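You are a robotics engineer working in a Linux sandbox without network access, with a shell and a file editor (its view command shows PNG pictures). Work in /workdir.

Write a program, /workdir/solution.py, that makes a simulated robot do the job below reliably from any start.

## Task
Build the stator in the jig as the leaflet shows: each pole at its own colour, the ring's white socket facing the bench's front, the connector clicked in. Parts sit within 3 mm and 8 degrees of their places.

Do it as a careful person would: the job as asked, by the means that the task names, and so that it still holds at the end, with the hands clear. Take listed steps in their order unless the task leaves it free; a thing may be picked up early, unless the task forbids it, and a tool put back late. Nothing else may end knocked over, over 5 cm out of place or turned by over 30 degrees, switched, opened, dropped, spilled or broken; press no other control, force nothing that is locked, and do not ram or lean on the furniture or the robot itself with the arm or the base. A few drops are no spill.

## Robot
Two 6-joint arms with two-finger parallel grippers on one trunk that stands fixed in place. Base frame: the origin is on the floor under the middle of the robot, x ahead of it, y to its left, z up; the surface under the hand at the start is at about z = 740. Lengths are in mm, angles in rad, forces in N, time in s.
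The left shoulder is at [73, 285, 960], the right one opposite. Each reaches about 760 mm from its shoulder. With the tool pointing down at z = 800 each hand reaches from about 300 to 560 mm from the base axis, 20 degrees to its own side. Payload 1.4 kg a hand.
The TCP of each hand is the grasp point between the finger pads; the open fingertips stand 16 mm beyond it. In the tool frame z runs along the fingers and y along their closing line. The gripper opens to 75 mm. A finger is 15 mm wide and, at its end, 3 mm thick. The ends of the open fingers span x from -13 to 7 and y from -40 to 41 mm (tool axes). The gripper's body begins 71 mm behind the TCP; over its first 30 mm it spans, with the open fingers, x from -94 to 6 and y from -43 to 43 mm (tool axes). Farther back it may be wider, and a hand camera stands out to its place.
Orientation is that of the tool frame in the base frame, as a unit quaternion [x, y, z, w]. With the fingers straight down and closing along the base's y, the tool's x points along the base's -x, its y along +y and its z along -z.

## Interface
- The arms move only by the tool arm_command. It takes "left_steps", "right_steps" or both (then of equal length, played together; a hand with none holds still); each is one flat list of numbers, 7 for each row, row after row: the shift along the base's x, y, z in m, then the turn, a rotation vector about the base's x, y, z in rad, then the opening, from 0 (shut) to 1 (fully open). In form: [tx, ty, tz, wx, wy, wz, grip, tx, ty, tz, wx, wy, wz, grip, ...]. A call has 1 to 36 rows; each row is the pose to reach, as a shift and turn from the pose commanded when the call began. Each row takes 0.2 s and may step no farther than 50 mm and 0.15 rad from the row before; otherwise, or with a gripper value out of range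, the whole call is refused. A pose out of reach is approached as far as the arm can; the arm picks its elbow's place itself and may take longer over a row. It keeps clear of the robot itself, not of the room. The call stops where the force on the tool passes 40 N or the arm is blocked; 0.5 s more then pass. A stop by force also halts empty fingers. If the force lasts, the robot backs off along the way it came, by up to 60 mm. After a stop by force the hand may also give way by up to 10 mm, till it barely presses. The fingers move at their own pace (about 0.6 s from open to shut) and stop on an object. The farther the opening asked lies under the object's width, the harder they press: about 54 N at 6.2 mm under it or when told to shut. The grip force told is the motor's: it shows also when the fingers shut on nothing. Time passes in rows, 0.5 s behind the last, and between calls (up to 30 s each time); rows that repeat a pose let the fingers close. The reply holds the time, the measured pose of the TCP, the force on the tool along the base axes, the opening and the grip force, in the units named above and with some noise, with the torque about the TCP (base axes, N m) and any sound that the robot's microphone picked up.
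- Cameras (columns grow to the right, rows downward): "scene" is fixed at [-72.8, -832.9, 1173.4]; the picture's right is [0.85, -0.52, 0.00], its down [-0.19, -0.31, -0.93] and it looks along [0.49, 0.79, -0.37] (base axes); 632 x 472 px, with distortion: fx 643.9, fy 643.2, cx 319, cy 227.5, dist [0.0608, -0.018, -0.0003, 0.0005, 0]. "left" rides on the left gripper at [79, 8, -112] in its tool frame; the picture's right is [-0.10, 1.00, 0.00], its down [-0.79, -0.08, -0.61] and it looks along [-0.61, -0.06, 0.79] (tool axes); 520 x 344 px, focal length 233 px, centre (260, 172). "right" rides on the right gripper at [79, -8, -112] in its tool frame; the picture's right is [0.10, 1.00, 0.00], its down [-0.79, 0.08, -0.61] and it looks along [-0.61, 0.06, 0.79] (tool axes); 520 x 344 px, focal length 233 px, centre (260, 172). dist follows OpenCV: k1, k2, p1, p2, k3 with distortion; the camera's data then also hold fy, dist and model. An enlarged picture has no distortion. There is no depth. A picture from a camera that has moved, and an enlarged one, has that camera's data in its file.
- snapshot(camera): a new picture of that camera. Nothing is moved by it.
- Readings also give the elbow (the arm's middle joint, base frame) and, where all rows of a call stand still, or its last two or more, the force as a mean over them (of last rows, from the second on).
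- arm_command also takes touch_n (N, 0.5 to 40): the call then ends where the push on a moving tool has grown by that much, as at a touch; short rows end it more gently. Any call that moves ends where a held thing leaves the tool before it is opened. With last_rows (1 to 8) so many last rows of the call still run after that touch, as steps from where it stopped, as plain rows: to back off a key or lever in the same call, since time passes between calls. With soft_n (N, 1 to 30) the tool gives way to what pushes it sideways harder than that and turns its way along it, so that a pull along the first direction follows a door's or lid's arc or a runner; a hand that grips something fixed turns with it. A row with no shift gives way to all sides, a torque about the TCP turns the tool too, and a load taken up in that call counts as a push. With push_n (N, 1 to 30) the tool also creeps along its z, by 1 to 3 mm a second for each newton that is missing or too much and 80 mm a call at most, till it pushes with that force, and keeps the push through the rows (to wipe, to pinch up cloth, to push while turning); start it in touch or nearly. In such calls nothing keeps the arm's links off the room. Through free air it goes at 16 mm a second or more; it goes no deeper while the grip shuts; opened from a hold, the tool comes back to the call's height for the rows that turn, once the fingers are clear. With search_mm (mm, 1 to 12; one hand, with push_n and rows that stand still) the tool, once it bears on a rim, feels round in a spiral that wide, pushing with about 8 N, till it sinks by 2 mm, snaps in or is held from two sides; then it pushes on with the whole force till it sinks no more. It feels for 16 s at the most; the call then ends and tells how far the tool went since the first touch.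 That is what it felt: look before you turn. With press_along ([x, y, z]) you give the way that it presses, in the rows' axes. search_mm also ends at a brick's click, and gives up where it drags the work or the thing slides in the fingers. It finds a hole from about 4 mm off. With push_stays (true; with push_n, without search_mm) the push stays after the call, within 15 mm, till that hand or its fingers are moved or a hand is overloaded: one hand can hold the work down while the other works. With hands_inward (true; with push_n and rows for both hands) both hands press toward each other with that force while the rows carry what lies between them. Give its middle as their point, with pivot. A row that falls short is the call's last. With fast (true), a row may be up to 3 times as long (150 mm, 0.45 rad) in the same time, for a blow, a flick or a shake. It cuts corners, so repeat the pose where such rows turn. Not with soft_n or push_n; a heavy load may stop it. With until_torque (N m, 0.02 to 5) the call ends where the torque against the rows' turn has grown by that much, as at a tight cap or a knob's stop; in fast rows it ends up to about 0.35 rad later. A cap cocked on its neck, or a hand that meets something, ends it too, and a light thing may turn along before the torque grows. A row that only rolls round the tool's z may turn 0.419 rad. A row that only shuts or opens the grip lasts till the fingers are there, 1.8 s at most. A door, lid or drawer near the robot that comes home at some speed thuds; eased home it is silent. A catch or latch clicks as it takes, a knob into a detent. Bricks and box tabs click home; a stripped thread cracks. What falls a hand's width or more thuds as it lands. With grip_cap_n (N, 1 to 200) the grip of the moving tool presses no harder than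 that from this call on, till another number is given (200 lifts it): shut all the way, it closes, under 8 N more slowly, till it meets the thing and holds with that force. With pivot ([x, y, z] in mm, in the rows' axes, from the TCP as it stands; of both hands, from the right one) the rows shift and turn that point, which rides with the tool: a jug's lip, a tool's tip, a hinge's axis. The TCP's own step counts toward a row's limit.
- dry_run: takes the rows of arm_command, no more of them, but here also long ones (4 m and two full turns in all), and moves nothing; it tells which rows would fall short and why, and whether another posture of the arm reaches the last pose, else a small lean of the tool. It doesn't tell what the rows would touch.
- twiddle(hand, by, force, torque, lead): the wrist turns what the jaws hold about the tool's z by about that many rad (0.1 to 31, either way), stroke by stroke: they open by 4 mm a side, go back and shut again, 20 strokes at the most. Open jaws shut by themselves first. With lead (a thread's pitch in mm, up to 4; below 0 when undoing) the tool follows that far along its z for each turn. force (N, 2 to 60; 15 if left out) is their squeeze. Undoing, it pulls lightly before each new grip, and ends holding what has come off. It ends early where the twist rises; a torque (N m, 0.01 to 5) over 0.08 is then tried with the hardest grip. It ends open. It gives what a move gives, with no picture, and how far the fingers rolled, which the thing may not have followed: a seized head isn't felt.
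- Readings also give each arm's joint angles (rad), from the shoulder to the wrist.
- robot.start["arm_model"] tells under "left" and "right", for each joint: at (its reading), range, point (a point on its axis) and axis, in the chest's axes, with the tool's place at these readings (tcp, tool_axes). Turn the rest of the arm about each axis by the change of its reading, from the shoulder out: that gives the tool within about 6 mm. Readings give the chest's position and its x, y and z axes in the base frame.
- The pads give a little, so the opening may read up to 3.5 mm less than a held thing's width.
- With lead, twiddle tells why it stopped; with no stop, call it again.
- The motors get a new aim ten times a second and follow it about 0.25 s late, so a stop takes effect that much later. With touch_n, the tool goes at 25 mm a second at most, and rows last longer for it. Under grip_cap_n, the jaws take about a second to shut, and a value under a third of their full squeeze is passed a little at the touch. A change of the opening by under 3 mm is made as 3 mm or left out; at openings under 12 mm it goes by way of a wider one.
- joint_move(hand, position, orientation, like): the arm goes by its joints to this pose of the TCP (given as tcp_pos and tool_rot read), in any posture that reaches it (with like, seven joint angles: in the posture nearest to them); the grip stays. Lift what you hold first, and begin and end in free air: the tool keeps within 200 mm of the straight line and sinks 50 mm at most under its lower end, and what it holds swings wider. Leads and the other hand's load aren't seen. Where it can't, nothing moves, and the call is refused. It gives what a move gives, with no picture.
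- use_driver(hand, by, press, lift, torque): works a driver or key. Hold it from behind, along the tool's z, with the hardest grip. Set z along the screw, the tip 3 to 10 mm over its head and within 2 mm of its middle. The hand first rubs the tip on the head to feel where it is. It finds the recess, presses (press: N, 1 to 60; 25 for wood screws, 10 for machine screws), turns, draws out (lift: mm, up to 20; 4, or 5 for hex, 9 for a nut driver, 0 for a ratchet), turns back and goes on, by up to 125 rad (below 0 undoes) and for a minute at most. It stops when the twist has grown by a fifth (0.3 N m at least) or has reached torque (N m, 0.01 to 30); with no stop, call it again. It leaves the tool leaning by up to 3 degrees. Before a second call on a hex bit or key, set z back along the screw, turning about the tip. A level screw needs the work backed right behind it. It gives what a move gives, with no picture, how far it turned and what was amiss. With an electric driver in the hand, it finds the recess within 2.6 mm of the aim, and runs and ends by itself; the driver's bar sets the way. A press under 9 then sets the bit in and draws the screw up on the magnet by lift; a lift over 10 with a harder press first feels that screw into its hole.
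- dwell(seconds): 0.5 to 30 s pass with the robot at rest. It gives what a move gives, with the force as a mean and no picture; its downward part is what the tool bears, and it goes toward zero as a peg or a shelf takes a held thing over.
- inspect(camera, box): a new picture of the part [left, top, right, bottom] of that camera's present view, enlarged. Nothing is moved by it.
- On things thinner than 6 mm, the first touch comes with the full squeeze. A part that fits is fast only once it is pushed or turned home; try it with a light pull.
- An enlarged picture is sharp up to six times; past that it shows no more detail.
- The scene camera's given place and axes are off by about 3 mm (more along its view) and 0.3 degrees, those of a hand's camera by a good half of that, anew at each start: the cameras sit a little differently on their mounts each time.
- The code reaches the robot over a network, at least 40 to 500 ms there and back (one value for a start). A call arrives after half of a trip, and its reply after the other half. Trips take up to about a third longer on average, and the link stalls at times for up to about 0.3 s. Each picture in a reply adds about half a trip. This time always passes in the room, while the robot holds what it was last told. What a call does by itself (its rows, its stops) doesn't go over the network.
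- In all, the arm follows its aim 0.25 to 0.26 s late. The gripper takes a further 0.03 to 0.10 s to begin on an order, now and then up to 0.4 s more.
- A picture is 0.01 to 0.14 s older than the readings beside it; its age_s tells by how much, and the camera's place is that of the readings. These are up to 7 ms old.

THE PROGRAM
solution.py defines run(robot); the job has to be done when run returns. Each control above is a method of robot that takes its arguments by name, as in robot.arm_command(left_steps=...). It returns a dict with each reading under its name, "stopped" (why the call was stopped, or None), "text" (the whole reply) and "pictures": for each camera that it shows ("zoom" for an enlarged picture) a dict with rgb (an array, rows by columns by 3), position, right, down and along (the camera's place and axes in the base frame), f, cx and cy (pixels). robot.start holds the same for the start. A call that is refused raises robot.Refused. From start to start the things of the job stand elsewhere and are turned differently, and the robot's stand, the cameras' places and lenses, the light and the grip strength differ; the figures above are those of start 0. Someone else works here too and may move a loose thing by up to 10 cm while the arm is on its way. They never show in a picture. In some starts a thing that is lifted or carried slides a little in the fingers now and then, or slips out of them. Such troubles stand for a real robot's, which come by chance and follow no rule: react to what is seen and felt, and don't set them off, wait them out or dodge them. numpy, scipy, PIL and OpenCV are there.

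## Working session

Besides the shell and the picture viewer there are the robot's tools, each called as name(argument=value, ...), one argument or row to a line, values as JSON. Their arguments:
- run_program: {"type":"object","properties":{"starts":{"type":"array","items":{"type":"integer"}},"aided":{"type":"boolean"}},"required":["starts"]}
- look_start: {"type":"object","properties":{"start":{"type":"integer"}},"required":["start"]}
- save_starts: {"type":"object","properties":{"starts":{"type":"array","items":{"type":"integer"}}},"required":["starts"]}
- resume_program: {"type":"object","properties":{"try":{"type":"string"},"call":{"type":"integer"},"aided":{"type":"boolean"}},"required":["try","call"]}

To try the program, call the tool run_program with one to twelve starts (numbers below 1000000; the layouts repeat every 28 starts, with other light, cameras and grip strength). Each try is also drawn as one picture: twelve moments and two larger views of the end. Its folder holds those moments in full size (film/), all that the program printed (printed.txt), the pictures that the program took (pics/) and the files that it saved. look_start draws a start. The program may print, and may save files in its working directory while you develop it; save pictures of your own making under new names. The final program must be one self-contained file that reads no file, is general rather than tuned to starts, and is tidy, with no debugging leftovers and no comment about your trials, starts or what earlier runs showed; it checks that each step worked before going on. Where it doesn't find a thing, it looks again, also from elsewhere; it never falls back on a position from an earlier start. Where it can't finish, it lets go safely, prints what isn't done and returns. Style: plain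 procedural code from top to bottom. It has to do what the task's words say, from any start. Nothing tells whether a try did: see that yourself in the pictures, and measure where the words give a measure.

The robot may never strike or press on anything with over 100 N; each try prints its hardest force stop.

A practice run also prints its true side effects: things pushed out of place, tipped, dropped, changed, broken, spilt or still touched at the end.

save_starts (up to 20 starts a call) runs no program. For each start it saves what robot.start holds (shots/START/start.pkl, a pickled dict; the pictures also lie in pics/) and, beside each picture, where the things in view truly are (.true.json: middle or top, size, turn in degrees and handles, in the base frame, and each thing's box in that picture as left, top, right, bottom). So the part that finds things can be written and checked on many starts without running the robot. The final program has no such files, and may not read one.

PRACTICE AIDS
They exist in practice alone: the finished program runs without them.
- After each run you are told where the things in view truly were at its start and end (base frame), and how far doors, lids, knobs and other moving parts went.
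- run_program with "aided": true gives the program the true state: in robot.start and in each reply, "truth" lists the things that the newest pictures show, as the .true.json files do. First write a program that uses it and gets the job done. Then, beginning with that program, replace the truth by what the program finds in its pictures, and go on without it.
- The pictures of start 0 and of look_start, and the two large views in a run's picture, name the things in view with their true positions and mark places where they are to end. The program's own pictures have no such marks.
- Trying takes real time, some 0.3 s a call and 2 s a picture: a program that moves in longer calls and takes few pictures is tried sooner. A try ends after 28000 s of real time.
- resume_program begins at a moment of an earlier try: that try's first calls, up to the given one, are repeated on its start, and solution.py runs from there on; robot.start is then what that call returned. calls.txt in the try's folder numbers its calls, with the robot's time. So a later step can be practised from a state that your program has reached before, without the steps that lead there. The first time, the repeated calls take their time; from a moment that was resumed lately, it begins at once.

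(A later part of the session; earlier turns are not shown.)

```bash
cd /workdir && cat src/3_pictures.py src/4_motion.py
```

```text
# ---------------------------------------------------------------- pictures

def ramp(x, a, b):
    return np.clip((x - a) / (b - a), 0, 1)


def make_view(picture, gain, T):
    """A colour-balanced picture, a map of each paint in it, and its camera."""
    rgb = cv2.GaussianBlur(picture['rgb'].astype(np.float32) * np.float32(gain), (0, 0), 0.7)
    hue, _, value = cv2.split(cv2.cvtColor(rgb, cv2.COLOR_RGB2HSV))
    hue = np.where(hue > 300, hue - 360, hue)
    r, g, b = cv2.split(rgb)
    tint = (value - np.minimum(np.minimum(r, g), b)) / (value + 8)
    vivid = ramp(tint, 0.3, 0.48)
    green = ramp((g - r) / (g + 8), 0.06, 0.16) * ramp((g - b) / (g + 8), -0.1, 0.02)
    maps = [vivid * ramp(hue, 15, 9) * ramp(hue, -30, -15),
            vivid * ramp(hue, 27, 34) * ramp(hue, 75, 58),
            vivid * ramp(hue, 190, 208) * ramp(hue, 260, 240),
            vivid * ramp(hue, 6, 12) * ramp(hue, 35, 28),
            (1 - vivid) * (1 - green) * ramp(r, 85, 170),
            (1 - vivid) * np.maximum((1 - green) * ramp(g, 150, 95), ramp(g, 80, 45)),
            np.zeros_like(r),
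            np.zeros_like(r),
            (1 - vivid) * green * ramp(g, 45, 80)]
    return {'rgb': rgb, 'maps': np.array(maps, np.float32), 'T': T, 'f': picture['f'],
            'centre': np.array([picture['cx'], picture['cy']]) - 0.5, 'size': np.array(rgb.shape[1::-1])}


def project(view, points):
    p = apply(inv(view['T']), points)
    depth = np.maximum(p[..., 2], 1.0)
    return view['centre'] + view['f'] * p[..., :2] / depth[..., None], depth


def on_level(view, pixels, z):
    """Where the rays through these pixels meet the height z."""
    xy = (np.asarray(pixels, float) - view['centre']) / view['f']
    ray = np.concatenate([xy, np.ones_like(xy[..., :1])], -1) @ view['T'][:3, :3].T
    return view['T'][:3, 3] + ray * (z - view['T'][2, 3]) / np.minimum(ray[..., 2:], -1e-3)


def silhouette(view, faces, border):
    """A mask of the pixels that these faces cover, widened by the border."""
    mask = np.zeros(view['maps'][0].shape, np.float32)
    for face in project(view, faces)[0]:
        cv2.fillConvexPoly(mask, face.astype(np.int32), 1)
    return cv2.dilate(mask, np.ones((2 * border + 1,) * 2))


def cast(view, mesh, pixels):
    """The nearest face of the mesh at each pixel (-1 for none) and its depth."""
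    uv, depth = project(view, mesh['faces'])
    u, v = uv[:, 1] - uv[:, 0], uv[:, 2] - uv[:, 0]
    keep = np.flatnonzero((u[:, 0] * v[:, 1] - u[:, 1] * v[:, 0] < -1e-2) & (depth.min(1) > 5)
                          & (uv.max(1) >= pixels.min(0)).all(1) & (uv.min(1) <= pixels.max(0)).all(1))
    face, near = np.full(len(pixels), -1), np.zeros(len(pixels))
    if len(keep):
        low, high = uv[keep].min(1), uv[keep].max(1)
        x, y = pixels[:, :1], pixels[:, 1:]
        i, k = np.nonzero((x >= low[:, 0]) & (x <= high[:, 0]) & (y >= low[:, 1]) & (y <= high[:, 1]))
        solve = np.linalg.inv(np.concatenate([uv[keep], np.ones((len(keep), 3, 1))], 2))
        share = np.einsum('ni,nij->nj', np.c_[pixels[i], np.ones(len(i))], solve[k])
        inside = (share > -1e-6).all(1)
        i, k = i[inside], keep[k[inside]]
        nearness = (share[inside] / depth[k]).sum(1)
        order = np.argsort(nearness)
        face[i[order]], near[i[order]] = k[order], nearness[order]
    return face, 1 / np.maximum(near, 1e-6)


def outline(view, mesh, T, others=(), count=400):
    """Points on the edges of the mesh at pose T that the view should show, with the paint on either side, and
    the length of those edges as seen."""
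    edges = mesh['edges']
    facing = np.einsum('nij,nj->ni', edges[:, 2:], apply(inv(T), view['T'][:3, 3]) - edges[:, 0]) > 0
    sharp = np.einsum('ni,ni->n', edges[:, 2], edges[:, 3]) < 0.85
    index = np.flatnonzero((facing[:, 0] != facing[:, 1]) | (facing[:, 0] & (sharp | mesh['seams'])))
    ends = project(view, apply(T, edges[index, :2]))[0]
    span = ends[:, 1] - ends[:, 0]
    length = np.linalg.norm(span, axis=1) * ((ends.max(1) > 0) & (ends.min(1) < view['size'])).all(1) + 1e-9
    total = np.cumsum(length)
    at = np.arange(0.5, total[-1], max(total[-1] / (3 * count), 2.0))
    k = np.searchsorted(total, at)
    part = 1 - (total[k] - at) / length[k]
    points = edges[index[k], 0] + part[:, None] * (edges[index[k], 1] - edges[index[k], 0])
    across = span[k, ::-1] * [1, -1] / length[k, None]
    uv, depth = project(view, apply(T, points))
    if not len(k):
        return {'points': points, 'across': across, 'paints': np.zeros((0, 2), int), 'length': 0.0}
    scene = joined([moved(mesh, T), *others])
    face, hit = (a.reshape(4, -1) for a in
                 cast(view, scene, np.concatenate([uv + s * across for s in (-2.6, -0.4, 0.4, 2.6)])))
    own = (face >= 0) & (face < len(mesh['faces']))
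    paint = np.where(face >= 0, scene['paints'][face], BENCH)
    normal = scene['normals'][face]
    bend = np.einsum('kni,kni->kn', normal[:-1], normal[1:])
    slack = 0.4 + 2 * depth / view['f']
    seen = ((own & (np.abs(hit - depth) < slack))[1:3].any(0) & (hit[1:3] > depth - 4 * slack).all(0)
            & (own | (hit > depth - slack)).all(0) & ((uv > 3) & (uv < view['size'] - 4)).all(1))
    steady = (paint[0] == paint[1]) & (paint[2] == paint[3])
    crease = (bend[1] < 0.85) & (bend[0] > 0.9) & (bend[2] > 0.9) & (paint[1] != DARK) & (paint[1] != PLAIN)
    ray = T[:3, 3] - view['T'][:3, 3]
    sheen = (np.abs(normal @ ray) < 0.35 * np.linalg.norm(ray)) & (paint < LIGHT)
    paints = np.where((own & ~sheen) | (paint == BENCH), paint, PLAIN)[1:3].T
    paints[(paint[1] == paint[2]) & (paint[1] != METAL)] = PLAIN
    shown = seen & steady & ((paint[1] != paint[2]) | crease)
    keep = np.flatnonzero(shown)[np.linspace(0, shown.sum() - 1, min(shown.sum(), count)).astype(int)]
    return {'points': points[keep], 'across': across[keep], 'paints': paints[keep],
            'length': (shown * depth).mean() * total[-1] / view['f']}


def trace(view, line, T, reach):
    """Looks across each outline point for its edge in the picture; gives the pixels and how clear each is."""
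    uv = project(view, apply(T, line['points']))[0]
    steps = np.arange(-reach - 4, reach + 5)
    x, y = (np.float32(uv[:, i, None] + line['across'][:, i, None] * steps) for i in (0, 1))
    rows = np.arange(len(uv))
    colour = cv2.remap(view['rgb'], x, y, cv2.INTER_LINEAR, borderMode=cv2.BORDER_REPLICATE)
    slope = np.linalg.norm(np.gradient(colour, axis=1), axis=2)
    maps = np.array([cv2.remap(m, x, y, cv2.INTER_LINEAR, borderMode=cv2.BORDER_REPLICATE) for m in view['maps']])
    maps[BENCH] *= 0.4
    side = maps[line['paints'][:, 0], rows] - maps[line['paints'][:, 1], rows]
    change = (side[:, 1:-7] + side[:, 2:-6] - side[:, 6:-2] - side[:, 7:-1]) / 2
    agree = np.where((line['paints'] >= PLAIN).all(1)[:, None], 0.6, ramp(change, 0.05, 0.6))
    before, here, after = slope[:, 3:-5], slope[:, 4:-4], slope[:, 5:-3]
    clear = agree * ramp(here, 2, 4) * here / (here + 8) * ((here >= before) & (here > after))
    best = np.argmax(clear * (1 - 0.4 * (steps[4:-4] / reach) ** 2), 1)
    a, b, c = before[rows, best], here[rows, best], after[rows, best]
    way = steps[4:-4][best] + np.clip(0.5 * (a - c) / np.minimum(a - 2 * b + c, -1e-6), -0.5, 0.5)
    return uv + way[:, None] * line['across'], clear[rows, best]


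def fit(views, mesh, T, doubt, others=(), reaches=(8, 4, 2), prior=None, count=400):
    """Draws the mesh's edges onto those in the views. doubt is the spread (mm, rad) of the prior pose.
    Gives the pose and the share of its outline that the pictures bear out."""
    prior = T if prior is None else prior
    stiff = np.diag(1 / np.array(doubt, float) ** 2)
    for reach in reaches:
        lines = [(v, outline(v, mesh, T, others, count)) for v in views]
        traces = [(v, line, *trace(v, line, T, reach)) for v, line in lines if len(line['points']) > 10]
        if not traces:
            return T, 0.0
        for spread in (reach, reach / 2, reach / 4, reach / 4):
            H, g, good = stiff.copy(), stiff @ offset(prior, T), []
            for view, line, pixels, clear in traces:
                points = apply(T, line['points'])
                uv, depth = project(view, points)
                n = line['across']
                miss = np.einsum('ni,ni->n', pixels - uv, n)
                pull = np.c_[view['f'] * n, -np.einsum('ni,ni->n', uv - view['centre'], n)] / depth[:, None]
                pull = pull @ view['T'][:3, :3].T
                J = np.c_[pull, np.cross(points - T[:3, 3], pull)]
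                weight = clear / (1 + (miss / spread) ** 2) ** 2 * 0.5
                H += J.T @ (J * weight[:, None])
                g += J.T @ (miss * weight)
                good.append((clear > 0.15) & (np.abs(miss) < 1.2))
            T = nudged(T, np.linalg.solve(H, g))
    return T, float(np.concatenate(good).mean())


def coarse_maps(view, grain, pad):
    """The paint maps, and maps of the edges that run each of four ways, shrunk by the grain and padded."""
    if (grain, pad) not in view:
        dy, dx = np.gradient(view['rgb'], axis=(0, 1))
        slopes = np.array([np.linalg.norm(dx * np.cos(a) + dy * np.sin(a), axis=2) for a in np.arange(4) * np.pi / 4])
        slopes = np.maximum(slopes - slopes[[2, 3, 0, 1]] - 1, 0)
        edges = [cv2.dilate(np.float32(slope / (slope + 4)), np.ones((3, 3))) for slope in slopes]
        small = [cv2.resize(m, None, fx=1 / grain, fy=1 / grain, interpolation=cv2.INTER_AREA)
                 for m in (*view['maps'][:BENCH], 0.4 * view['maps'][BENCH], *edges)]
        view[grain, pad] = np.split(np.pad(small, ((0, 0), (pad, pad), (pad, pad)), 'edge'), [BENCH + 1])
    return view[grain, pad]


def slide(view, mesh, T, radius, others=(), level=True):
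    """Shifts the mesh by up to radius (mm) to where its outline best matches the view; gives the pose and a score."""
    line = outline(view, mesh, T, others, 150)
    usable = (line['paints'] < PLAIN).any(1) | (line['paints'] == METAL).any(1)
    if usable.sum() < 10:
        return T, 0.0
    points, across, paints = apply(T, line['points'][usable]), line['across'][usable], line['paints'][usable]
    uv, depth = project(view, points)
    grain = int(np.clip(view['f'] / depth.mean() * 0.6, 1, 4))
    r = int(radius * view['f'] / depth.mean() / grain) + 1
    maps, edges = coarse_maps(view, grain, r + 4)
    score = np.zeros((2 * r + 1, 2 * r + 1), np.float32)
    for at, way, (a, b) in zip((uv + 0.5) / grain + 3.5, across, paints):
        for sign in (0,) if METAL in (a, b) else (1, -1):
            x, y = np.rint(at - sign * 1.3 * way).astype(int)
            window = np.s_[y:y + 2 * r + 1, x:x + 2 * r + 1]
            if sign:
                score += sign * (maps[a][window] - maps[b][window])
            else:
                score += edges[round(np.arctan2(way[1], way[0]) * 4 / np.pi) % 4][window]
    y, x = np.unravel_index(np.argmax(score), score.shape)
    centre = points.mean(0)
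    at, depth = project(view, centre)
    way = np.array([x - r, y - r]) * grain
    if level:
        step = on_level(view, at + way, centre[2]) - centre
    else:
        step = view['T'][:3, :2] @ way * depth / view['f']
    return pose(T[:3, :3], T[:3, 3] + step), (score[y, x] / len(uv) - 0.1) * line['length'] * usable.mean()


def wriggle(view, mesh, T, others):
    """Turns the mesh and changes its distance step by step, as far as that makes its outline match the view better."""
    centre, best = shift(*mesh['faces'].mean((0, 1))), slide(view, mesh, T, 3, others, False)
    for size in (0.25, 0.25, 0.12, 0.12, 0.06):
        T = best[0] @ centre
        steps = np.vstack([np.eye(6)[3:], np.r_[(T - view['T'])[:3, 3] / 6, 0, 0, 0]]) * size
        tries = [slide(view, mesh, nudged(T, step) @ inv(centre), 3, others, False) for step in (*steps, *-steps)]
        best = max([best] + tries, key=lambda slid: slid[1])
    return best[0]


def support(view, mesh, others, T, quality):
    """How much the view speaks for a fitted pose; one with little outline in sight fits too easily."""
    return (quality - 0.3) * outline(view, mesh, T, others, 150)['length']


def best_fit(view, mesh, guesses, search, doubt, others, level=True, favour=1.0):
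    """The best pose of the mesh within search mm of any of the guesses, and how well it fits. What comes of the
    first guess counts favour times as much."""
    slid = sorted(((*slide(view, mesh, guess, search, others, level), guess) for guess in guesses), key=lambda s: -s[1])
    starts = [(T, guess) for rank, (T, score, guess) in enumerate(slid)
              if score > 0 and (rank < 3 or (guess is guesses[0] and favour > 1))]
    if not any(np.abs(T - guesses[0]).max() < 0.3 for T, guess in starts if guess is guesses[0]):
        starts.append((guesses[0], guesses[0]))
    fits = [fit([view], mesh, T, doubt, others, (7, 5, 3, 2) if search > 6 else (4, 2), guess) for T, guess in starts]
    return fits[np.argmax([support(view, mesh, others, *found) * (favour if guess is guesses[0] else 1)
                           for found, (_, guess) in zip(fits, starts)])]


def askew_fit(view, mesh, place, others, steepest):
    """The best pose of the mesh near the place, tilted by up to this angle, and how well it fits."""
    half = shift(z=mesh['faces'][..., 2].max() / 2)
    turns = [R for R in Rot.random(800, random_state=0).as_matrix() if R[2, 2] > np.cos(steepest)]
    slid = sorted((slide(view, mesh, pose(R, place) @ inv(half), 16, others, False) for R in turns), key=lambda s: -s[1])
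    starts = [wriggle(view, mesh, T, others) for T, _ in slid[:12]]
    starts += [T @ half @ pose(rx(np.pi)) @ inv(half) for T in starts if -T[2, 2] > np.cos(steepest)]
    fits = [fit([view], mesh, T, [5, 5, 5, 0.15, 0.15, 0.15], others, (9, 7, 5, 4, 3, 2, 2)) for T in starts]
    return max(fits, key=lambda found: support(view, mesh, others, *found))


# ---------------------------------------------------------------- moving a soft arm

# For each joint (rad), turning forth and back: how far its aim must lead to keep it sliding, and how far a tap of one
# row must reach before it moves at all. Then the share of the rest that it follows, and how much that varies.
DRAG = np.array([[9, 23, 9.5, 13, 12, 11], [9, 27.5, 14, 12, 12, 11]]) / 1000
KICK = np.array([[18, 38, 22, 18, 19, 15], [18, 46, 23, 18, 19, 15]]) / 1000
GIVE = np.array([1.0, 0.8, 1.05, 0.58, 0.62, 0.57])
SCATTER = np.array([1.3, 2.2, 2.5, 1.4, 1.2, 1.2]) / 1000
STIFFNESS = np.array([80, 80, 80, 10, 10, 10]) * 1000
JOINT_SETS = np.array(list(itertools.product((0, 1), repeat=6)))[1:]
FULL_GAP = 75.0


def camera_pose(picture):
    axes = np.array([picture['right'], picture['down'], picture['along']]).T
    return pose(Rot.from_matrix(axes).as_matrix(), picture['position'])


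def new_arm(robot, hand):
    """bias is what the joints (6) and the shoulder's place (3) truly differ by from their readings."""
    arm = {'robot': robot, 'hand': hand, 'opening': FULL_GAP, 'load': None, 'bias': np.zeros(9),
           'kick': KICK.copy(), 'gain': np.ones(3), 'fingertips': {}, 'set': False}
    take_reading(arm, robot.start)
    picture = robot.inspect(camera=hand, box=[0, 0, 260, 172])['pictures']['zoom']
    arm['mount'] = inv(tool_pose(arm)) @ camera_pose(picture)
    hold_here(arm)
    return arm


def tool_pose(arm, q=None):
    return shift(*arm['bias'][6:]) @ forward(arm['hand'], (arm['q'] if q is None else q) + arm['bias'][:6])


def joints_for(arm, T):
    return inverse(arm['hand'], shift(*-arm['bias'][6:]) @ T) - arm['bias'][:6]


def within_reach(q, margin=0.0):
    return bool((q > LIMITS[0] + 0.05 + margin).all() and (q < LIMITS[1] - 0.05 - margin).all()
                and q[2] > STRAIGHT_ELBOW + 0.12 + 3 * margin)


def carry_load(arm):
    if arm['load']:
        arm['load']['T'] = tool_pose(arm) @ arm['load']['in hand']


def take_reading(arm, reply):
    hand = arm['hand']
    arm['angles'], arm['gap'] = reply[hand + '_joint angles'], reply[hand + '_finger_gap']
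    q = np.array(arm['angles'])[[0, 1, 3, 4, 5, 6]] - [0, 0, 0, 0, np.pi / 2, 0]
    arm['q'] = q * ([-1, 1, 1, 1, -1, -1] if hand == 'left' else 1)
    carry_load(arm)


def hold_here(arm):
    """Aims the joints at where they stand. Rows count from the aim, which the readings don't tell."""
    robot, T = arm['robot'], forward(arm['hand'], arm['q'])
    arm['aim'] = arm['q']
    with contextlib.suppress(robot.Refused):
        take_reading(arm, robot.joint_move(hand=arm['hand'], position=T[:3, 3].tolist(), like=arm['angles'],
                                           orientation=Rot.from_matrix(T[:3, :3]).as_quat().tolist()))


def play(arm, aims, **options):
    """Aims the joints at these angles, one row each (more where a step would be too long)."""
    hand, rows = arm['hand'], [arm['aim']]
    for q in aims:
        step = offset(forward(hand, q), forward(hand, rows[-1]))
        count = int(max(np.linalg.norm(step[:3]) / 46, np.linalg.norm(step[3:]) / 0.14)) + 1
        rows += list(np.linspace(rows[-1], q, count + 1)[1:])
    for first in range(1, len(rows), 36):
        origin, chunk = forward(hand, arm['aim']), rows[first:first + 36]
        steps = [[*(offset(forward(hand, q), origin) / [1000, 1000, 1000, 1, 1, 1]), arm['opening'] / FULL_GAP]
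                 for q in chunk]
        reply = arm['robot'].arm_command(**{hand + '_steps': np.ravel(steps).tolist()}, **options)
        take_reading(arm, reply)
        arm['aim'] = chunk[-1]
        if reply['stopped']:
            hold_here(arm)
            break
    return reply


def friction(arm, table, q, way):
    """The table's values for joints turning this way (-1 to 1). The shoulder's friction grows with the reach."""
    reach = np.hypot(*(apply(forward(arm['hand'], q), WRIST) - SHOULDERS[arm['hand']])[:2])
    return way * np.where(way > 0, *table) * [1, 0.25 + reach / 580, 1, 1, 1, 1]


def follow(arm, path):
    """Leads the joints along a path, each far enough ahead to overcome its friction. Tells whether it got through."""
    lead, aims = np.zeros(6), []
    for before, q in zip([arm['q'], *path], path):
        lead = np.clip(lead + (q - before) / 0.004, -1, 1)
        aims.append(q + friction(arm, DRAG, q, lead))
    return not play(arm, aims + [aims[-1], path[-1]])['stopped']


def eased(rows):
    """Shares of a way, one for each row, slow at both ends."""
    return (1 - np.cos(np.linspace(0, np.pi, int(rows) + 4)[1:])) / 2


def straight_path(arm, A, B, pace=8.0):
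    step = offset(B, A)
    rows = max(np.linalg.norm(step[:3]) / pace, np.linalg.norm(step[3:]) / 0.05)
    return [joints_for(arm, nudged(A, step * share)) for share in eased(rows)]


def joint_path(arm, a, b):
    step = offset(tool_pose(arm, b), tool_pose(arm, a))
    rows = max(np.linalg.norm(step[:3]) / 26, np.linalg.norm(step[3:]) / 0.09, np.abs(b - a).max() / 0.09)
    return [a + (b - a) * share for share in eased(rows)]


def glide(arm, T, pace=8.0):
    """Moves the tool straight to a pose, as far as that is within reach."""
    path = [q for q in straight_path(arm, tool_pose(arm), T, pace) if within_reach(q)]
    return bool(path) and follow(arm, path)


def set_opening(arm, gap, **options):
    rows = 3 + int(abs(gap - arm['gap']) / 25) + 3 * bool(options)
    arm['opening'] = min(gap, FULL_GAP)
    play(arm, [arm['q']] * rows, **options)


def gauge(goal, slack):
    """The matrix that gives a step in units of the slack, which is given along the goal's own axes."""
    return np.kron(np.eye(2), goal[:3, :3].T) / np.reshape(slack, (-1, 1))


def near(T, goal, slack):
    return np.abs(gauge(goal, slack) @ offset(goal, T)).max() < 1


def levers(arm, T):
    """How each joint would shift and turn a frame at T that rides with the tool."""
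    return jacobian(arm['hand'], arm['q'] + arm['bias'][:6], inv(tool_pose(arm)) @ T)


def tap(arm, now, goal, scale):
    """Brings a frame that rides with the tool toward a goal, by one tap on as few joints as will do."""
    miss, effect = scale @ offset(goal, now), scale @ levers(arm, now)
    weight = (effect ** 2).sum(0)
    choices = []
    for used in JOINT_SETS:
        A = effect * used
        step = np.linalg.solve(A.T @ A + np.diag(weight * 0.015), A.T @ miss)
        choices.append((((miss - A @ step) ** 2).sum() + weight @ (0.015 * step ** 2 + used * SCATTER ** 2), step))
    step = min(choices, key=lambda choice: choice[0])[1]
    step = step / max(1, (np.abs(step) / [0.015, 0.02, 0.035, 0.035, 0.035, 0.05]).max())
    way, sign, q = ((step < 0).astype(int), np.arange(6)), np.sign(step), arm['q']
    play(arm, [q, q + friction(arm, arm['kick'], q, sign) + step / GIVE, q + step, q + step])
    short = sign * (q + step - arm['q']) / GIVE
    arm['kick'][way] += np.clip(0.3 * short, -0.0025, 0.0025) / (1 + np.abs(step) / 0.02)
    arm['kick'] = np.clip(arm['kick'], 0.5 * KICK, 1.6 * KICK)
```

```bash
cd /workdir && cat src/5_looking.py src/6_finding.py
```

```text
# ---------------------------------------------------------------- looking with a hand camera

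PICTURE = np.array([520, 344])
FOCAL = 233.1
BENCH_COLOUR = np.array([105.0, 135.0, 117.0])
BIAS_DOUBT = np.array([0.01, 0.01, 0.01, 0.025, 0.02, 0.025, 2.5, 2.5, 1.0])


def whole_view(arm):
    """A whole picture; the bench in it sets the camera's colour balance."""
    picture = arm['robot'].snapshot(camera=arm['hand'])['pictures'][arm['hand']]
    pixels = picture['rgb'][:PICTURE[1] // 2].reshape(-1, 3).astype(float)
    green = pixels[(pixels[:, 1] > 1.1 * pixels[:, 0]) & (pixels[:, 1] > 0.95 * pixels[:, 2]) & (pixels[:, 1] > 50)]
    if len(green) > len(pixels) / 3:
        arm['gain'] = BENCH_COLOUR / np.median(green, 0)
    return make_view(picture, arm['gain'], tool_pose(arm) @ arm['mount'])


def close_view(arm, point, radius):
    """An enlarged picture of all within this radius of the point."""
    camera = tool_pose(arm) @ arm['mount']
    at, depth = project({'T': camera, 'f': FOCAL, 'centre': PICTURE / 2}, point)
    half = np.clip(radius * FOCAL / depth / PICTURE[1], 1 / 12, 1 / 2.2) * PICTURE
    at = np.clip(at, half, PICTURE - half)
    picture = arm['robot'].inspect(camera=arm['hand'], box=np.r_[at - half, at + half].tolist())['pictures']['zoom']
    return make_view(picture, arm['gain'], camera)


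def middle(thing):
    return apply(thing['T'], UP * KINDS[thing['kind']]['height'] / 2)


def view_of(arm, thing, margin):
    kind = KINDS[thing['kind']]
    return close_view(arm, middle(thing), np.hypot(kind['radius'], kind['height'] / 2) + margin)


def hiders(cell, arm, thing):
    """The meshes of the fingers and of all that stands near the thing."""
    near = [other for other in cell['things'] if other is not thing
            and apart(other['T'], thing['T']) < KINDS[other['kind']]['radius'] + KINDS[thing['kind']]['radius'] + 45]
    return [moved(finger_mesh(arm['gap']), tool_pose(arm))] + [moved(KINDS[t['kind']]['mesh'], t['T']) for t in near]


def measure(cell, arm, thing, guesses, search, doubt, **options):
    """The thing's pose in a new picture, looked for within search mm of the guesses, and how well it fits."""
    mesh = thing.get('mesh', KINDS[thing['kind']]['mesh'])
    return best_fit(view_of(arm, thing, search + 3), mesh, guesses, search, doubt, hiders(cell, arm, thing), **options)


def correct_bias(arm, seen, known):
    """Changes the arm's bias as little as will make its camera see something where it is known to be."""
    rider = inv(tool_pose(arm)) @ seen
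    for _ in range(2):
        seen = tool_pose(arm) @ rider
        effect = np.c_[levers(arm, seen), np.eye(6)[:, :3]]
        spread = effect * BIAS_DOUBT ** 2
        noise = np.diag([0.02] * 3 + [0.0003] * 3) ** 2
        arm['bias'] += spread.T @ np.linalg.solve(spread @ effect.T + noise, offset(known, seen))
    carry_load(arm)


def sight_jig(cell, arm):
    """Corrects the arm's bias by where its camera sees the jig. Tells whether it did see it."""
    jig = cell['jig']
    for search, heights, enough in ((5, [0], 0.7), (24, [-7, -3.5, 0, 3.5, 7], 0.5)):
        T, quality = measure(cell, arm, jig, [shift(z=z) @ jig['T'] for z in heights], search,
                             [search] * 3 + [search / 600] * 3)
        if quality > enough:
            correct_bias(arm, T, jig['T'])
            return True
    return False


def sight_thing(cell, arm, thing, search):
    """Updates the pose of a thing that rests somewhere. Tells whether it is there."""
    heights = [0] if search < 8 else [-3, 0, 3]
    turns = np.linspace(-0.12, 0.12, 7) if thing['kind'] == 'ring' else [0]
    guesses = [shift(z=z) @ thing['T'] @ pose(rz(turn)) for z in heights for turn in turns]
    T, quality = measure(cell, arm, thing, guesses, search,
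                         [search] * 2 + [min(search, 5)] + [search / 500] * 2 + [search / 60])
    if quality > 0.5:
        thing['T'] = T
    return quality > 0.5


def face_on(arm, thing):
    """Whether this is the connector and shows the camera only its flat side, which doesn't tell its tilt."""
    ray = middle(thing) - apply(tool_pose(arm), arm['mount'][:3, 3])
    return thing['kind'] == 'connector' and abs(ray @ thing['T'][:3, 0]) > 0.97 * np.linalg.norm(ray)


def sight_load(cell, arm):
    """Updates how the held thing sits in the fingers, where it may have slid or swung. Tells whether it is there."""
    thing, pads = arm['load'], tool_pose(arm) @ shift(z=12)
    for search, swings, turn, enough in ((2.5, [0], 0.04, 0.62), (9, np.arange(-5, 6) * 0.12, 0.15, 0.45)):
        guesses = [pads @ pose(ry(swing)) @ inv(pads) @ thing['T'] for swing in sorted(swings, key=abs)]
        doubt = [search / 2] * 3 + [1e-4 if face_on(arm, thing) else turn] * 3
        T, quality = measure(cell, arm, thing, guesses, search, doubt, level=False, favour=1.2)
        if quality > enough:
            thing['in hand'] = inv(tool_pose(arm)) @ T
            carry_load(arm)
            return True
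    return False


def fingertip_ray(arm, side):
    """The way from the camera to the corner of an open finger in the tool's axes, if only bench is behind it."""
    tool = tool_pose(arm)
    corner = apply(tool, (6, side * FULL_GAP / 2, 16))
    view = close_view(arm, corner, 10)
    u, v = project(view, corner)[0].astype(int)
    rgb, bench = view['rgb'][v - 75:v + 75, u - 75:u + 75], view['maps'][BENCH, v - 75:v + 75, u - 75:u + 75]
    y, x = np.nonzero(rgb[..., 1] < (np.median(rgb[:10, :, 1]) + 35) / 2)
    if bench[:10].mean() < 0.8 or not 200 < len(x) < 11000:
        return None
    lead = -y - 0.9 * side * x
    best = lead >= lead.max() - 1
    x, y = x[best].mean(), y[best].mean()
    if y < 12 or bench[:int(y) - 9].min() < 0.1:
        return None
    ray = arm['mount'][:3, :3] @ np.r_[([u - 75 + x, v - 75 + y] - view['centre']) / view['f'], 1]
    return ray / np.hypot(ray[0], ray[2])


def seat_camera(arm, rays):
    """Sets the camera's place on the hand from the rays to both fingertips, whose distance is known."""
    distance = (FULL_GAP + 0.3) / (rays[1][1] - rays[-1][1])
    arm['mount'][:3, 3] = (6, 0, 16) - distance * (rays[1] + rays[-1]) / 2


# ---------------------------------------------------------------- finding things on the bench

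GRID = np.stack(np.meshgrid(np.arange(100, 800, 2.0), np.arange(-640, 640, 2.0), indexing='ij'), -1)
# How each kind looks from above: a height, and there rings of (paint, inner radius, outer radius, weight).
LOOKS = {'jig': (20, [(LIGHT, 29, 36, 0.7), (LIGHT, 0, 11, 0.3), (LIGHT, 39, 48, -1), (BENCH, 0, 48, -1)]),
         **{name: (24, [(k, 0, 6, 1), (k, 12, 16, -1)]) for k, name in enumerate(POLES)},
         'shell': (23, [(LIGHT, 28, 31, 2), (LIGHT, 21, 25, -1), (LIGHT, 34, 38, -1), (LIGHT, 0, 20, -2)]),
         'ring': (12, [(ORANGE, 18, 26, 1.3), (DARK, 14, 27, 0.6), (DARK, 34, 39, -0.6), (BENCH, 15, 26, -0.5)]),
         'can': (33, [(LIGHT, 0, 15, 1), (DARK, 0, 15, 0.6), (LIGHT, 22, 27, -1), (DARK, 22, 27, -0.6)]),
         'connector': (12, [(ORANGE, 0, 6, 1), (ORANGE, 15, 20, -1), (DARK, 0, 20, -0.7)])}


def from_above(arm, view, height):
    """The paint maps laid onto the grid, as if all in them were this high; last, a map of what is in sight."""
    free = 1 - silhouette(view, apply(tool_pose(arm), finger_mesh(arm['gap'])['faces']), 6)
    free[229:] = 0
    uv, depth = project(view, np.dstack([GRID, np.full(GRID.shape[:2], BENCH_Z + height)]))
    uv = np.where(depth[..., None] < 430, uv, -9).astype(np.float32)
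    return [cv2.remap(image, uv[..., 0], uv[..., 1], cv2.INTER_LINEAR) for image in [*view['maps'] * free, free]]


def ring_mean(image, inner, outer):
    steps = np.arange(-(outer // 2) - 1, outer // 2 + 2) * 2
    r = np.hypot(*np.meshgrid(steps, steps))
    kernel = ramp(r, inner - 1, inner + 1) * ramp(r, outer + 1, outer - 1)
    return cv2.filter2D(image, -1, kernel / kernel.sum())


def likely_places(arm, view, kind):
    """Points where the view may show a thing of this kind, the likeliest first."""
    height, rings = LOOKS[kind]
    *maps, seen = from_above(arm, view, height)
    radius = KINDS[kind]['radius']
    score = sum(weight * ring_mean(maps[paint], inner, outer) for paint, inner, outer, weight in rings)
    around = ring_mean(maps[BENCH], radius + 8, radius + 18) / (ring_mean(seen, radius + 8, radius + 18) + 0.01)
    score *= ramp(around, 0.2, 0.45) * ramp(ring_mean(seen, 0, radius), 0.8, 1)
    peaks = np.argwhere((score == cv2.dilate(score, np.ones((13, 13)))) & (score > 0.25))
    peaks = sorted(map(tuple, peaks), key=lambda at: -score[at])
    return [np.r_[GRID[at], BENCH_Z + height] for at in peaks]


def resting(kind, rest, place, yaw):
    """The pose of a thing whose middle is over this place on the bench."""
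    R = rz(yaw) @ Rot.align_vectors([UP], [rest['up']])[0].as_matrix()
    bottom = (KINDS[kind]['mesh']['faces'] @ R[2]).min()
    return pose(R, np.r_[place[:2] - R[:2, 2] * KINDS[kind]['height'] / 2, BENCH_Z + rest['raised'] - bottom])


def identify_jig(cell, arm, place):
    """Looks closely for the jig near the place, whose distance is in doubt; gives its pose, or None."""
    view, known = close_view(arm, place, 80), cell['jig']
    yaws = np.arctan2(known['T'][1, 0], known['T'][0, 0]) + np.array([-0.1, 0, 0.1]) if known else np.arange(0, 6.28, 0.14)
    guesses = [shift(*(place - view['T'][:3, 3]) * farther) @ resting('jig', RESTS['jig'][0], place, yaw)
               for yaw in yaws for farther in (-0.12, -0.06, 0, 0.06, 0.12)]
    T, quality = best_fit(view, KINDS['jig']['mesh'], guesses, 14, [10, 10, 10, 0.05, 0.05, 0.1],
                          hiders(cell, arm, known or {'kind': 'jig', 'T': shift(*place)}))
    return T if quality > 0.55 else None


def new_thing(kind, T):
    """A loose thing at this pose, or at the like one that is nearest to a way of resting."""
    turns = KINDS[kind]['turns']
    poses = [T @ pose(rz(2 * np.pi * k / turns)) for k in range(turns)]
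    return {'kind': kind, 'seat': None, 'T': max(poses, key=lambda T: max(T[2, :3] @ rest['up'] for rest in RESTS[kind]))}


def identify(cell, arm, kind, place, askew=False):
    """Looks closely for a part of this kind near the place, resting in any way or askew; gives it, or None."""
    view, mesh = close_view(arm, place, KINDS[kind]['radius'] + 22), KINDS[kind]['mesh']
    others, found = hiders(cell, arm, {'kind': kind, 'T': shift(*place)}), []
    for rest in [] if askew else RESTS[kind]:
        turns = 1 if kind in ('shell', 'can') and rest['up'] is UP else 20 if kind == 'ring' else 14
        guesses = [resting(kind, rest, place, yaw) for yaw in np.arange(turns) * 2 * np.pi / turns]
        found.append(best_fit(view, mesh, guesses, 14, [10, 10, 3, 0.03, 0.03, 0.3], others))
        if found[-1][1] > 0.75 and kind != 'connector':
            break
    if askew or (0.42 < max(quality for _, quality in found) < 0.7 and kind not in ('shell', 'can')):
        found.append(askew_fit(view, mesh, place, others, 0.6 if kind in ('shell', 'ring') else 2.0))
    T, quality = max(found, key=lambda one: support(view, mesh, others, *one))
    return new_thing(kind, T) if quality > 0.55 else None


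def of_kind(cell, kind):
    return [thing for thing in cell['things'] if thing['kind'] == kind]


def on_jig(cell, thing):
    return apart(thing['T'], cell['jig']['T']) < 60


def covered(things, view, point):
    """Whether one of the things shows at this point of the view."""
    ray = point - view['T'][:3, 3]
    for thing in things:
        kind = KINDS[thing['kind']]
        axis = apply(thing['T'], np.outer([0.15, 0.5, 0.9], UP * kind['height'])) - view['T'][:3, 3]
        if np.linalg.norm(np.cross(axis, ray), axis=1).min() < (kind['radius'] + 5) * np.linalg.norm(ray):
            return True
    return False


def missing(cell):
    return [kind for kind in KINDS if len(of_kind(cell, kind)) < KINDS[kind]['count']]


def add_thing(cell, thing):
    """Adds a thing to the known ones, unless it is one of them. Tells whether it was new."""
    new = thing and not any(near(thing['T'], other['T'], [20] * 3 + [0.3] * 3) for other in of_kind(cell, thing['kind']))
    if new:
        cell['things'].append(thing)
    return bool(new)


def find_missing(cell, arm, view):
    """Adds to the known things those missing ones that the view shows on the bench."""
    for kind in missing(cell):
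        misses = 0
        for place in likely_places(arm, view, kind):
            if misses < 2 and kind in missing(cell) and not covered(cell['things'], view, place):
                misses += not add_thing(cell, identify(cell, arm, kind, place))


def stray_places(cell, view, paint):
    """The points where the view shows most of this paint that no known thing accounts for."""
    known = joined([moved(KINDS[thing['kind']]['mesh'], thing['T']) for thing in cell['things']])
    stray = view['maps'][paint] * (1 - silhouette(view, known['faces'][known['paints'] == paint], 3))
    stray = cv2.GaussianBlur(stray, (0, 0), 9)
    peaks = np.argwhere((stray == cv2.dilate(stray, np.ones((61, 61)))) & (stray > 0.15))
    places = [on_level(view, at[::-1], BENCH_Z + 32) for at in sorted(map(tuple, peaks), key=lambda at: -stray[at])]
    beside = [thing for thing in cell['things'] if not on_jig(cell, thing)]
    return [place for place in places if not covered(beside, view, place)][:2]


def find_strays(cell, arm):
    """Adds to the known things those missing ones that lie anyhow on the jig or against it."""
    view = close_view(arm, middle(cell['jig']), 80)
    for kind in missing(cell):
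        places = [apply(cell['jig']['T'], 32 * UP)]
        if kind in POLES or kind == 'connector':
            places = stray_places(cell, view, POLES.index(kind) if kind in POLES else ORANGE)
        for place, nearer in itertools.product(places, (0, -0.09, 0.11)):
            if kind in missing(cell):
                add_thing(cell, identify(cell, arm, kind, place + nearer * (view['T'][:3, 3] - place), askew=True))
```

```bash
cd /workdir && cat src/7_planning.py src/8_survey.py
```

```text
# ---------------------------------------------------------------- keeping clear and choosing grasps

STAND_X, STAND_Y, STAND_TOP = 172, 450, 865
LEAFLET_SLOPE, BERTH = 1.9, 12
PARKED = {'left': np.array([0.7, -0.2, 1.9, 1.3, 0, 0]), 'right': np.array([-0.7, -0.2, 1.9, 1.3, 0, 0])}
# In the tool's frame: points (x, z) on the outline of a finger; points on the gripper's body, on its camera, and on the
# camera's line of sight to the fingertips.
FINGER_RIM = np.array([(6, 16), (0, 16), (-6.5, 16), (6, 6), (6, -6), (6, -20), (6, -38), (6, -55), (-15, 7), (-24, -2),
                       (-33, -11), (-43, -20), (-53, -28), (-63, -34), (-74, -40), (-86, -44)])
HAND_BODY = np.array([*itertools.product((-94, -70, -44, -20, 6), range(-50, 51, 20), (-71, -100)),
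                      *itertools.product((62, 80, 98), (-24, 0, 24), (-100, -118, -136)),
                      *np.linspace((20, 0, -16), (60, 0, -80), 6)])
PAD = np.array([(x, 0, z) for z in np.arange(16, 8, -0.5) for x in np.arange(6, z - 23, -0.5)])


def map_ground(cell):
    """Heights to keep above. Whatever isn't bare bench or a known part may be the leaflet, which leans back."""
    strange = cv2.morphologyEx(np.uint8(cell['bare'] < 0.5), cv2.MORPH_OPEN, np.ones((3, 3)))
    for thing in cell['things']:
        strange[np.linalg.norm(GRID - middle(thing)[:2], axis=2) < KINDS[thing['kind']]['radius'] + 18] = 0
    depth = 2 * cv2.distanceTransform(cv2.dilate(strange, np.ones((5, 5))), cv2.DIST_L2, 3)
    cell['ground'] = BENCH_Z + np.minimum(LEAFLET_SLOPE * depth, 270) * (GRID[..., 0] > 400)
    on_jig = np.abs((GRID - cell['jig']['T'][:2, 3]) @ cell['jig']['T'][:2, :2]).max(2) < 53
    on_nest = np.linalg.norm(GRID - cell['jig']['T'][:2, 3], axis=2) < 38
    cell['ground'][on_jig] = cell['jig']['T'][2, 3] + 1 + 7 * on_nest[on_jig]
    cell['ground'][(GRID[..., 0] < STAND_X) & (np.abs(GRID[..., 1]) < STAND_Y)] = STAND_TOP
    cell['wide ground'] = cv2.dilate(cell['ground'], np.ones((BERTH + 1,) * 2))


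def posts(cell, without):
    """Upright cylinders (x, y, radius, top) round all parts but one."""
    found = [(0, 0, 0, 0)]
    for thing in cell['things']:
        kind, T = KINDS[thing['kind']], thing['T']
        if thing is without or thing is cell['jig']:
            continue
        if thing['seat'] is not None:
            found.append((*T[:2, 3], kind['radius'], T[2, 3] + kind['height'] - 1))
            if thing['kind'] == 'ring':
                found.append((*(T @ SOCKET)[:2, 3], 10, T[2, 3] + 17))
        elif T[2, 2] > 0.9:
            found.append((*T[:2, 3], kind['radius'] + 6, BENCH_Z + kind['height'] + 7))
        else:
            found.append((*middle(thing)[:2], kind['height'] / 2 + 9, BENCH_Z + 2 * kind['radius'] + 4))
    return np.array(found, float)


def headroom(ground, points, obstacles):
    """How far the points stay above the ground and the obstacles."""
    at = np.clip((points[:, :2] - GRID[0, 0]) // 2, 0, np.array(GRID.shape[:2]) - 1).astype(int)
    over = np.linalg.norm(points[:, None, :2] - obstacles[:, :2], axis=2) < obstacles[:, 2]
    return (points[:, 2] - np.maximum(ground[at[:, 0], at[:, 1]], (over * obstacles[:, 3]).max(1))).min()


def hand_points(gap):
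    x, z = FINGER_RIM.T
    outside = gap / 2 + np.interp(z, FINGER[:, 0], FINGER[:, 2])
    return np.vstack([np.c_[x, side * y, z] for side in (1, -1) for y in (outside, np.full(len(z), gap / 2))]
                     + [HAND_BODY])


def travel(cell, arm, T):
    """Takes the hand and its load to a pose: up as far as needed, across, and down."""
    here, points, obstacles = tool_pose(arm), hand_points(arm['opening']), posts(cell, arm['load']) + [0, 0, 10, 0]
    if arm['load']:
        points = np.vstack([points, apply(arm['load']['in hand'], KINDS[arm['load']['kind']]['mesh']['faces'][::5, 0])])
    for level in np.arange(0, 160, 10) + min(here[2, 3], T[2, 3]):
        a, b = (shift(z=max(level - X[2, 3], 0)) @ X for X in (here, T))
        across = joint_path(arm, joints_for(arm, a), joints_for(arm, b))
        swept = np.vstack([apply(tool_pose(arm, q), points) for q in across])
        if headroom(cell['ground'], swept, obstacles) > 13 and swept[:, 2].min() > BENCH_Z + KINDS['can']['height']:
            break
    up, down = (straight_path(arm, A, B, 14) if abs(A[2, 3] - B[2, 3]) > 1 else [] for A, B in ((here, a), (b, T)))
    return follow(arm, np.clip(up + across + down, LIMITS[0] + 0.05, LIMITS[1] - 0.05))


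def park(cell, arm):
    if np.abs(arm['q'] - PARKED[arm['hand']]).max() > 0.1:
        travel(cell, arm, tool_pose(arm, PARKED[arm['hand']]))


def take_turn(cell, arm):
    """Gets the other arm out of this one's way."""
    for other in cell['arms']:
        if other is not arm:
            park(cell, other)


def rest_of(thing):
    return max(RESTS[thing['kind']], key=lambda rest: thing['T'][2, :3] @ rest['up'])


def grasp_of(rest, grip, axis, lean):
    """The poses of the tool and of the gripped spot in the thing's frame, and the room that the hand takes."""
    _, point, depth, width = grip
    y = axis / np.linalg.norm(axis)
    x = np.cross(rest['up'], y) / np.linalg.norm(np.cross(rest['up'], y))
    spot = pose(np.array([x, y, np.cross(x, y)]).T, point)
    pad = PAD @ ry(lean).T
    tip = pad[:, 2].max()
    tool = spot @ pose(ry(lean), (-pad[pad[:, 2] > tip - min(depth, 7), 0].mean(), 0, depth - tip))
    gap = min(width + 14, FULL_GAP)
    return {'tool': tool, 'spot': spot, 'width': width, 'depth': depth, 'gap': gap, 'rest': rest,
            'spare': grip is not rest['grips'][0], 'body': apply(tool, HAND_BODY),
            'open': apply(tool, hand_points(gap)), 'ajar': apply(tool, hand_points(width + 7))}


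def grasps(rest):
    """All ways to take a thing that rests so."""
    if 'grasps' not in rest:
        rest['grasps'] = [grasp_of(rest, grip, side * np.array(axis), lean) for grip in rest['grips']
                          for axis, side, lean in itertools.product(grip[0], (1, -1), np.radians(range(-50, 36, 5)))]
    return rest['grasps']


def effort(cell, arm, T, grasp, fingers, obstacles):
    """How awkward this grasp is on a thing at pose T; infinite if it can't be done."""
    tool = T @ grasp['tool']
    q = joints_for(arm, tool)
    if not within_reach(q, 0.1) or not within_reach(joints_for(arm, shift(z=35) @ tool), 0.06):
        return np.inf
    if headroom(cell['ground'], apply(T, grasp[fingers]), obstacles) < 0:
        return np.inf
    cramped = headroom(cell['wide ground'], apply(T, grasp['body']), obstacles + [0, 0, BERTH, 0]) < 0
    unfit = grasp['spare'] and on_jig(cell, {'T': T})
    return ((np.arccos(min(-tool[2, 2], 1)) / 0.5) ** 2 + (0.8 / (q[2] - STRAIGHT_ELBOW)) ** 4 + (q[5] / 2.4) ** 4
            + 8 * cramped + 12 * unfit)


def mistrust(cell, arm, grasp):
    """An added effort for a grasp that is like those that have just failed."""
    return sum(1.5 * (abs(tool[:3, 1] @ grasp['tool'][:3, 1]) > 0.9)
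               + 1.5 * (hand == arm['hand']) * np.exp(-np.sum((offset(tool, grasp['tool'])[3:] / 0.3) ** 2))
               for hand, tool in cell['failed'])


def efforts(cell, T, rest, fingers, obstacles):
    """The effort for each arm (rows) and each grasp (columns)."""
    return np.array([[effort(cell, arm, T, grasp, fingers, obstacles) for grasp in grasps(rest)]
                     for arm in cell['arms']])


def as_it_rests(thing):
    """The thing's pose, set level on the bench unless it plainly lies on something else."""
    rest = rest_of(thing)
    R = thing['T'][:3, :3] @ resting(thing['kind'], rest, np.zeros(2), 0)[:3, :3].T
    T = resting(thing['kind'], rest, middle(thing), np.arctan2(R[1, 0], R[0, 0]))
    return T if thing['kind'] == 'jig' or thing['T'][2, 3] < T[2, 3] + 9 else thing['T']


def easiest(cell, thing, goals, extra=0.0):
    """The easiest way to take the thing to one of these poses in one go; extra is an added effort for each."""
    rest, obstacles = rest_of(thing), posts(cell, thing)
    total = efforts(cell, as_it_rests(thing), rest, 'open', obstacles) + np.reshape(extra, (-1, 1, 1)) + [
        efforts(cell, goal, rest, 'ajar', obstacles) for goal in goals]
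    total += [[mistrust(cell, arm, grasp) for grasp in grasps(rest)] for arm in cell['arms']]
    goal, arm, grasp = np.unravel_index(np.argmin(total), total.shape)
    return {'effort': total.min(), 'thing': thing, 'arm': cell['arms'][arm], 'grasp': grasps(rest)[grasp],
            'goal': goals[goal]}


def free_places(cell, thing, count):
    """Places on the bench with room for the thing, near it and the jig but spread out."""
    room = 2 * cv2.distanceTransform(np.uint8(cv2.blur(cell['bare'], (3, 3)) > 0.4), cv2.DIST_L2, 3)
    for x, y, radius, _ in [*posts(cell, thing), (*cell['jig']['T'][:2, 3], 60, 0)]:
        room = np.minimum(room, np.linalg.norm(GRID - (x, y), axis=2) - radius)
    room -= KINDS[thing['kind']]['radius']
    way = sum(np.linalg.norm(GRID - place[:2], axis=2) for place in (middle(thing), middle(cell['jig']), (330, 0)))
    score = np.where((room > 22) & (GRID[..., 0] > 260), 4 * np.minimum(room, 50) - way, -np.inf)
    places = []
    for _ in range(count):
        places.append(GRID[np.unravel_index(np.argmax(score), score.shape)])
        score[np.linalg.norm(GRID - places[-1], axis=2) < 55] -= 1000
    return places


def stopovers(cell, thing, rest, goals, extra):
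    """Poses for the thing to rest on the bench in this way, and the effort of going on from each to a goal."""
    kind, obstacles = thing['kind'], posts(cell, thing)
    yaws = np.radians(range(0, 360, 120 if rest['grips'][0][0] is ROUND else 30))
    stops = [resting(kind, rest, place, yaw) for place in free_places(cell, thing, 9) for yaw in yaws]
    ending = np.min([efforts(cell, goal, rest, 'ajar', obstacles) + more for goal, more in zip(goals, extra)], 0)
    return stops, [(efforts(cell, stop, rest, 'open', obstacles) + ending).min() + 2 + apart(stop, thing['T']) / 200
                   for stop in stops]


def plan_move(cell, things, seats):
    """The next move for one of these like things: into a seat if there is an easy way, else to a stopover on the
    bench, where it is handed to the other arm, turned or stood up."""
    kind = things[0]['kind']
    plans = [dict(easiest(cell, thing, seats), seat=True) for thing in things
             if kind == 'connector' or rest_of(thing)['up'] is UP]
    for thing in things:
        goals, extra = seats, np.zeros(len(seats))
        for rest, enough in ((RESTS[kind][kind == 'connector'], 3), (rest_of(thing), 12)):
            if not rest['raised'] and min([plan['effort'] for plan in plans], default=np.inf) > enough:
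                goals, extra = stopovers(cell, thing, rest, goals, extra)
                plans.append(dict(easiest(cell, thing, goals, extra), seat=False))
    return min(plans, key=lambda plan: plan['effort'])


# ---------------------------------------------------------------- surveying

SURVEY = {'left': [(x, 130) for x in (290, 390, 490, 590)], 'right': [(x, -240) for x in (290, 390, 490, 590)]}


def vantage(arm, place, distance):
    """A pose of the tool from which its camera sees this place on the bench clear of the fingers, or None."""
    way = np.subtract(place[:2], SHOULDERS[arm['hand']][:2])
    sight = apply(arm['mount'], np.array([0, -0.4, 0.917]) * distance)
    for lean in np.radians(range(0, 50, 3)):
        R = rz(0.5 * np.arctan2(way[1], way[0])) @ ry(np.pi - lean)
        T = pose(R, np.r_[place[:2], BENCH_Z] - R @ sight)
        if within_reach(joints_for(arm, T), 0.06) and T[2, 3] > BENCH_Z + 100:
            return T
    return None


def calibrate_camera(arm):
    """Finds the fingertips in the camera, unless done before. Tells whether both are known."""
    rays = arm['fingertips']
    for side in {1, -1} - set(rays):
        ray = fingertip_ray(arm, side)
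        if ray is not None:
            rays[side] = ray
            if len(rays) == 2:
                seat_camera(arm, rays)
    return len(rays) == 2


def look_over(cell, arm, place, distance=320):
    """Looks at a place from above: at the jig, to learn the arm's true posture, at bare bench, and for what is
    missing. Tells whether it saw the jig."""
    T = vantage(arm, place, distance)
    if T is None:
        return False
    take_turn(cell, arm)
    arm['opening'] = FULL_GAP
    travel(cell, arm, T)
    view = whole_view(arm)
    places = likely_places(arm, view, 'jig') if calibrate_camera(arm) else []
    seen = identify_jig(cell, arm, places[0]) if places else None
    if seen is not None:
        if not cell['jig']:
            cell['jig'] = {'kind': 'jig', 'T': as_it_rests({'kind': 'jig', 'T': seen}), 'seat': None}
            cell['things'].append(cell['jig'])
        correct_bias(arm, seen, cell['jig']['T'])
        arm['set'] = True
    if arm['set']:
        view['T'] = tool_pose(arm) @ arm['mount']
        cell['bare'] = np.maximum(cell['bare'], from_above(arm, view, 0)[BENCH])
        find_missing(cell, arm, view)
    return seen is not None


def find_jig(cell):
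    """Finds the jig with each arm in turn."""
    for arm in reversed(cell['arms']):
        if not any(look_over(cell, arm, place) for place in ((450, -70), (500, -160), (500, 60), (340, -150), (340, 50))):
            raise RuntimeError(f"the {arm['hand']} camera did not find the jig")


def survey(cell):
    """Looks over the whole bench, and again from other places while something is missing."""
    for again, aside in enumerate(((0, 0), (-40, 90), (45, -100))):
        for arm in cell['arms']:
            for place in SURVEY[arm['hand']]:
                if missing(cell) or not again:
                    look_over(cell, arm, np.add(place, aside))
    if missing(cell):
        raise RuntimeError('not found: ' + ', '.join(missing(cell)))
    map_ground(cell)


def forget(cell, things):
    cell['things'] = [thing for thing in cell['things'] if not any(thing is other for other in things)]


def view_jig(cell, arm):
    """Takes the camera to where it sees the whole jig."""
    return look_over(cell, arm, middle(cell['jig']), 250) or look_over(cell, arm, middle(cell['jig']))


def nearest_arms(cell, thing):
    return sorted(cell['arms'], key=lambda arm: apart(tool_pose(arm), thing['T']))


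def find_again(cell, things):
    """Looks for things that aren't where they were: round the first one's place, on the jig, then everywhere."""
    forget(cell, things)
    for arm in nearest_arms(cell, things[0]):
        for aside in (0, 0), (75, 0), (-50, 50), (-20, -80):
            if missing(cell):
                look_over(cell, arm, np.clip(middle(things[0])[:2] + aside, (280, -480), (620, 480)))
        if missing(cell) and view_jig(cell, arm):
            find_strays(cell, arm)
    if missing(cell):
        survey(cell)
    map_ground(cell)


def set_up(robot):
    arms = [new_arm(robot, hand) for hand in SHOULDERS]
    cell = {'arms': arms, 'things': [], 'jig': None, 'failed': [], 'bare': np.zeros(GRID.shape[:2]),
            'ground': np.full(GRID.shape[:2], BENCH_Z + 60)}
    for arm in arms:
        park(cell, arm)
        whole_view(arm)
        calibrate_camera(arm)
    return cell
```

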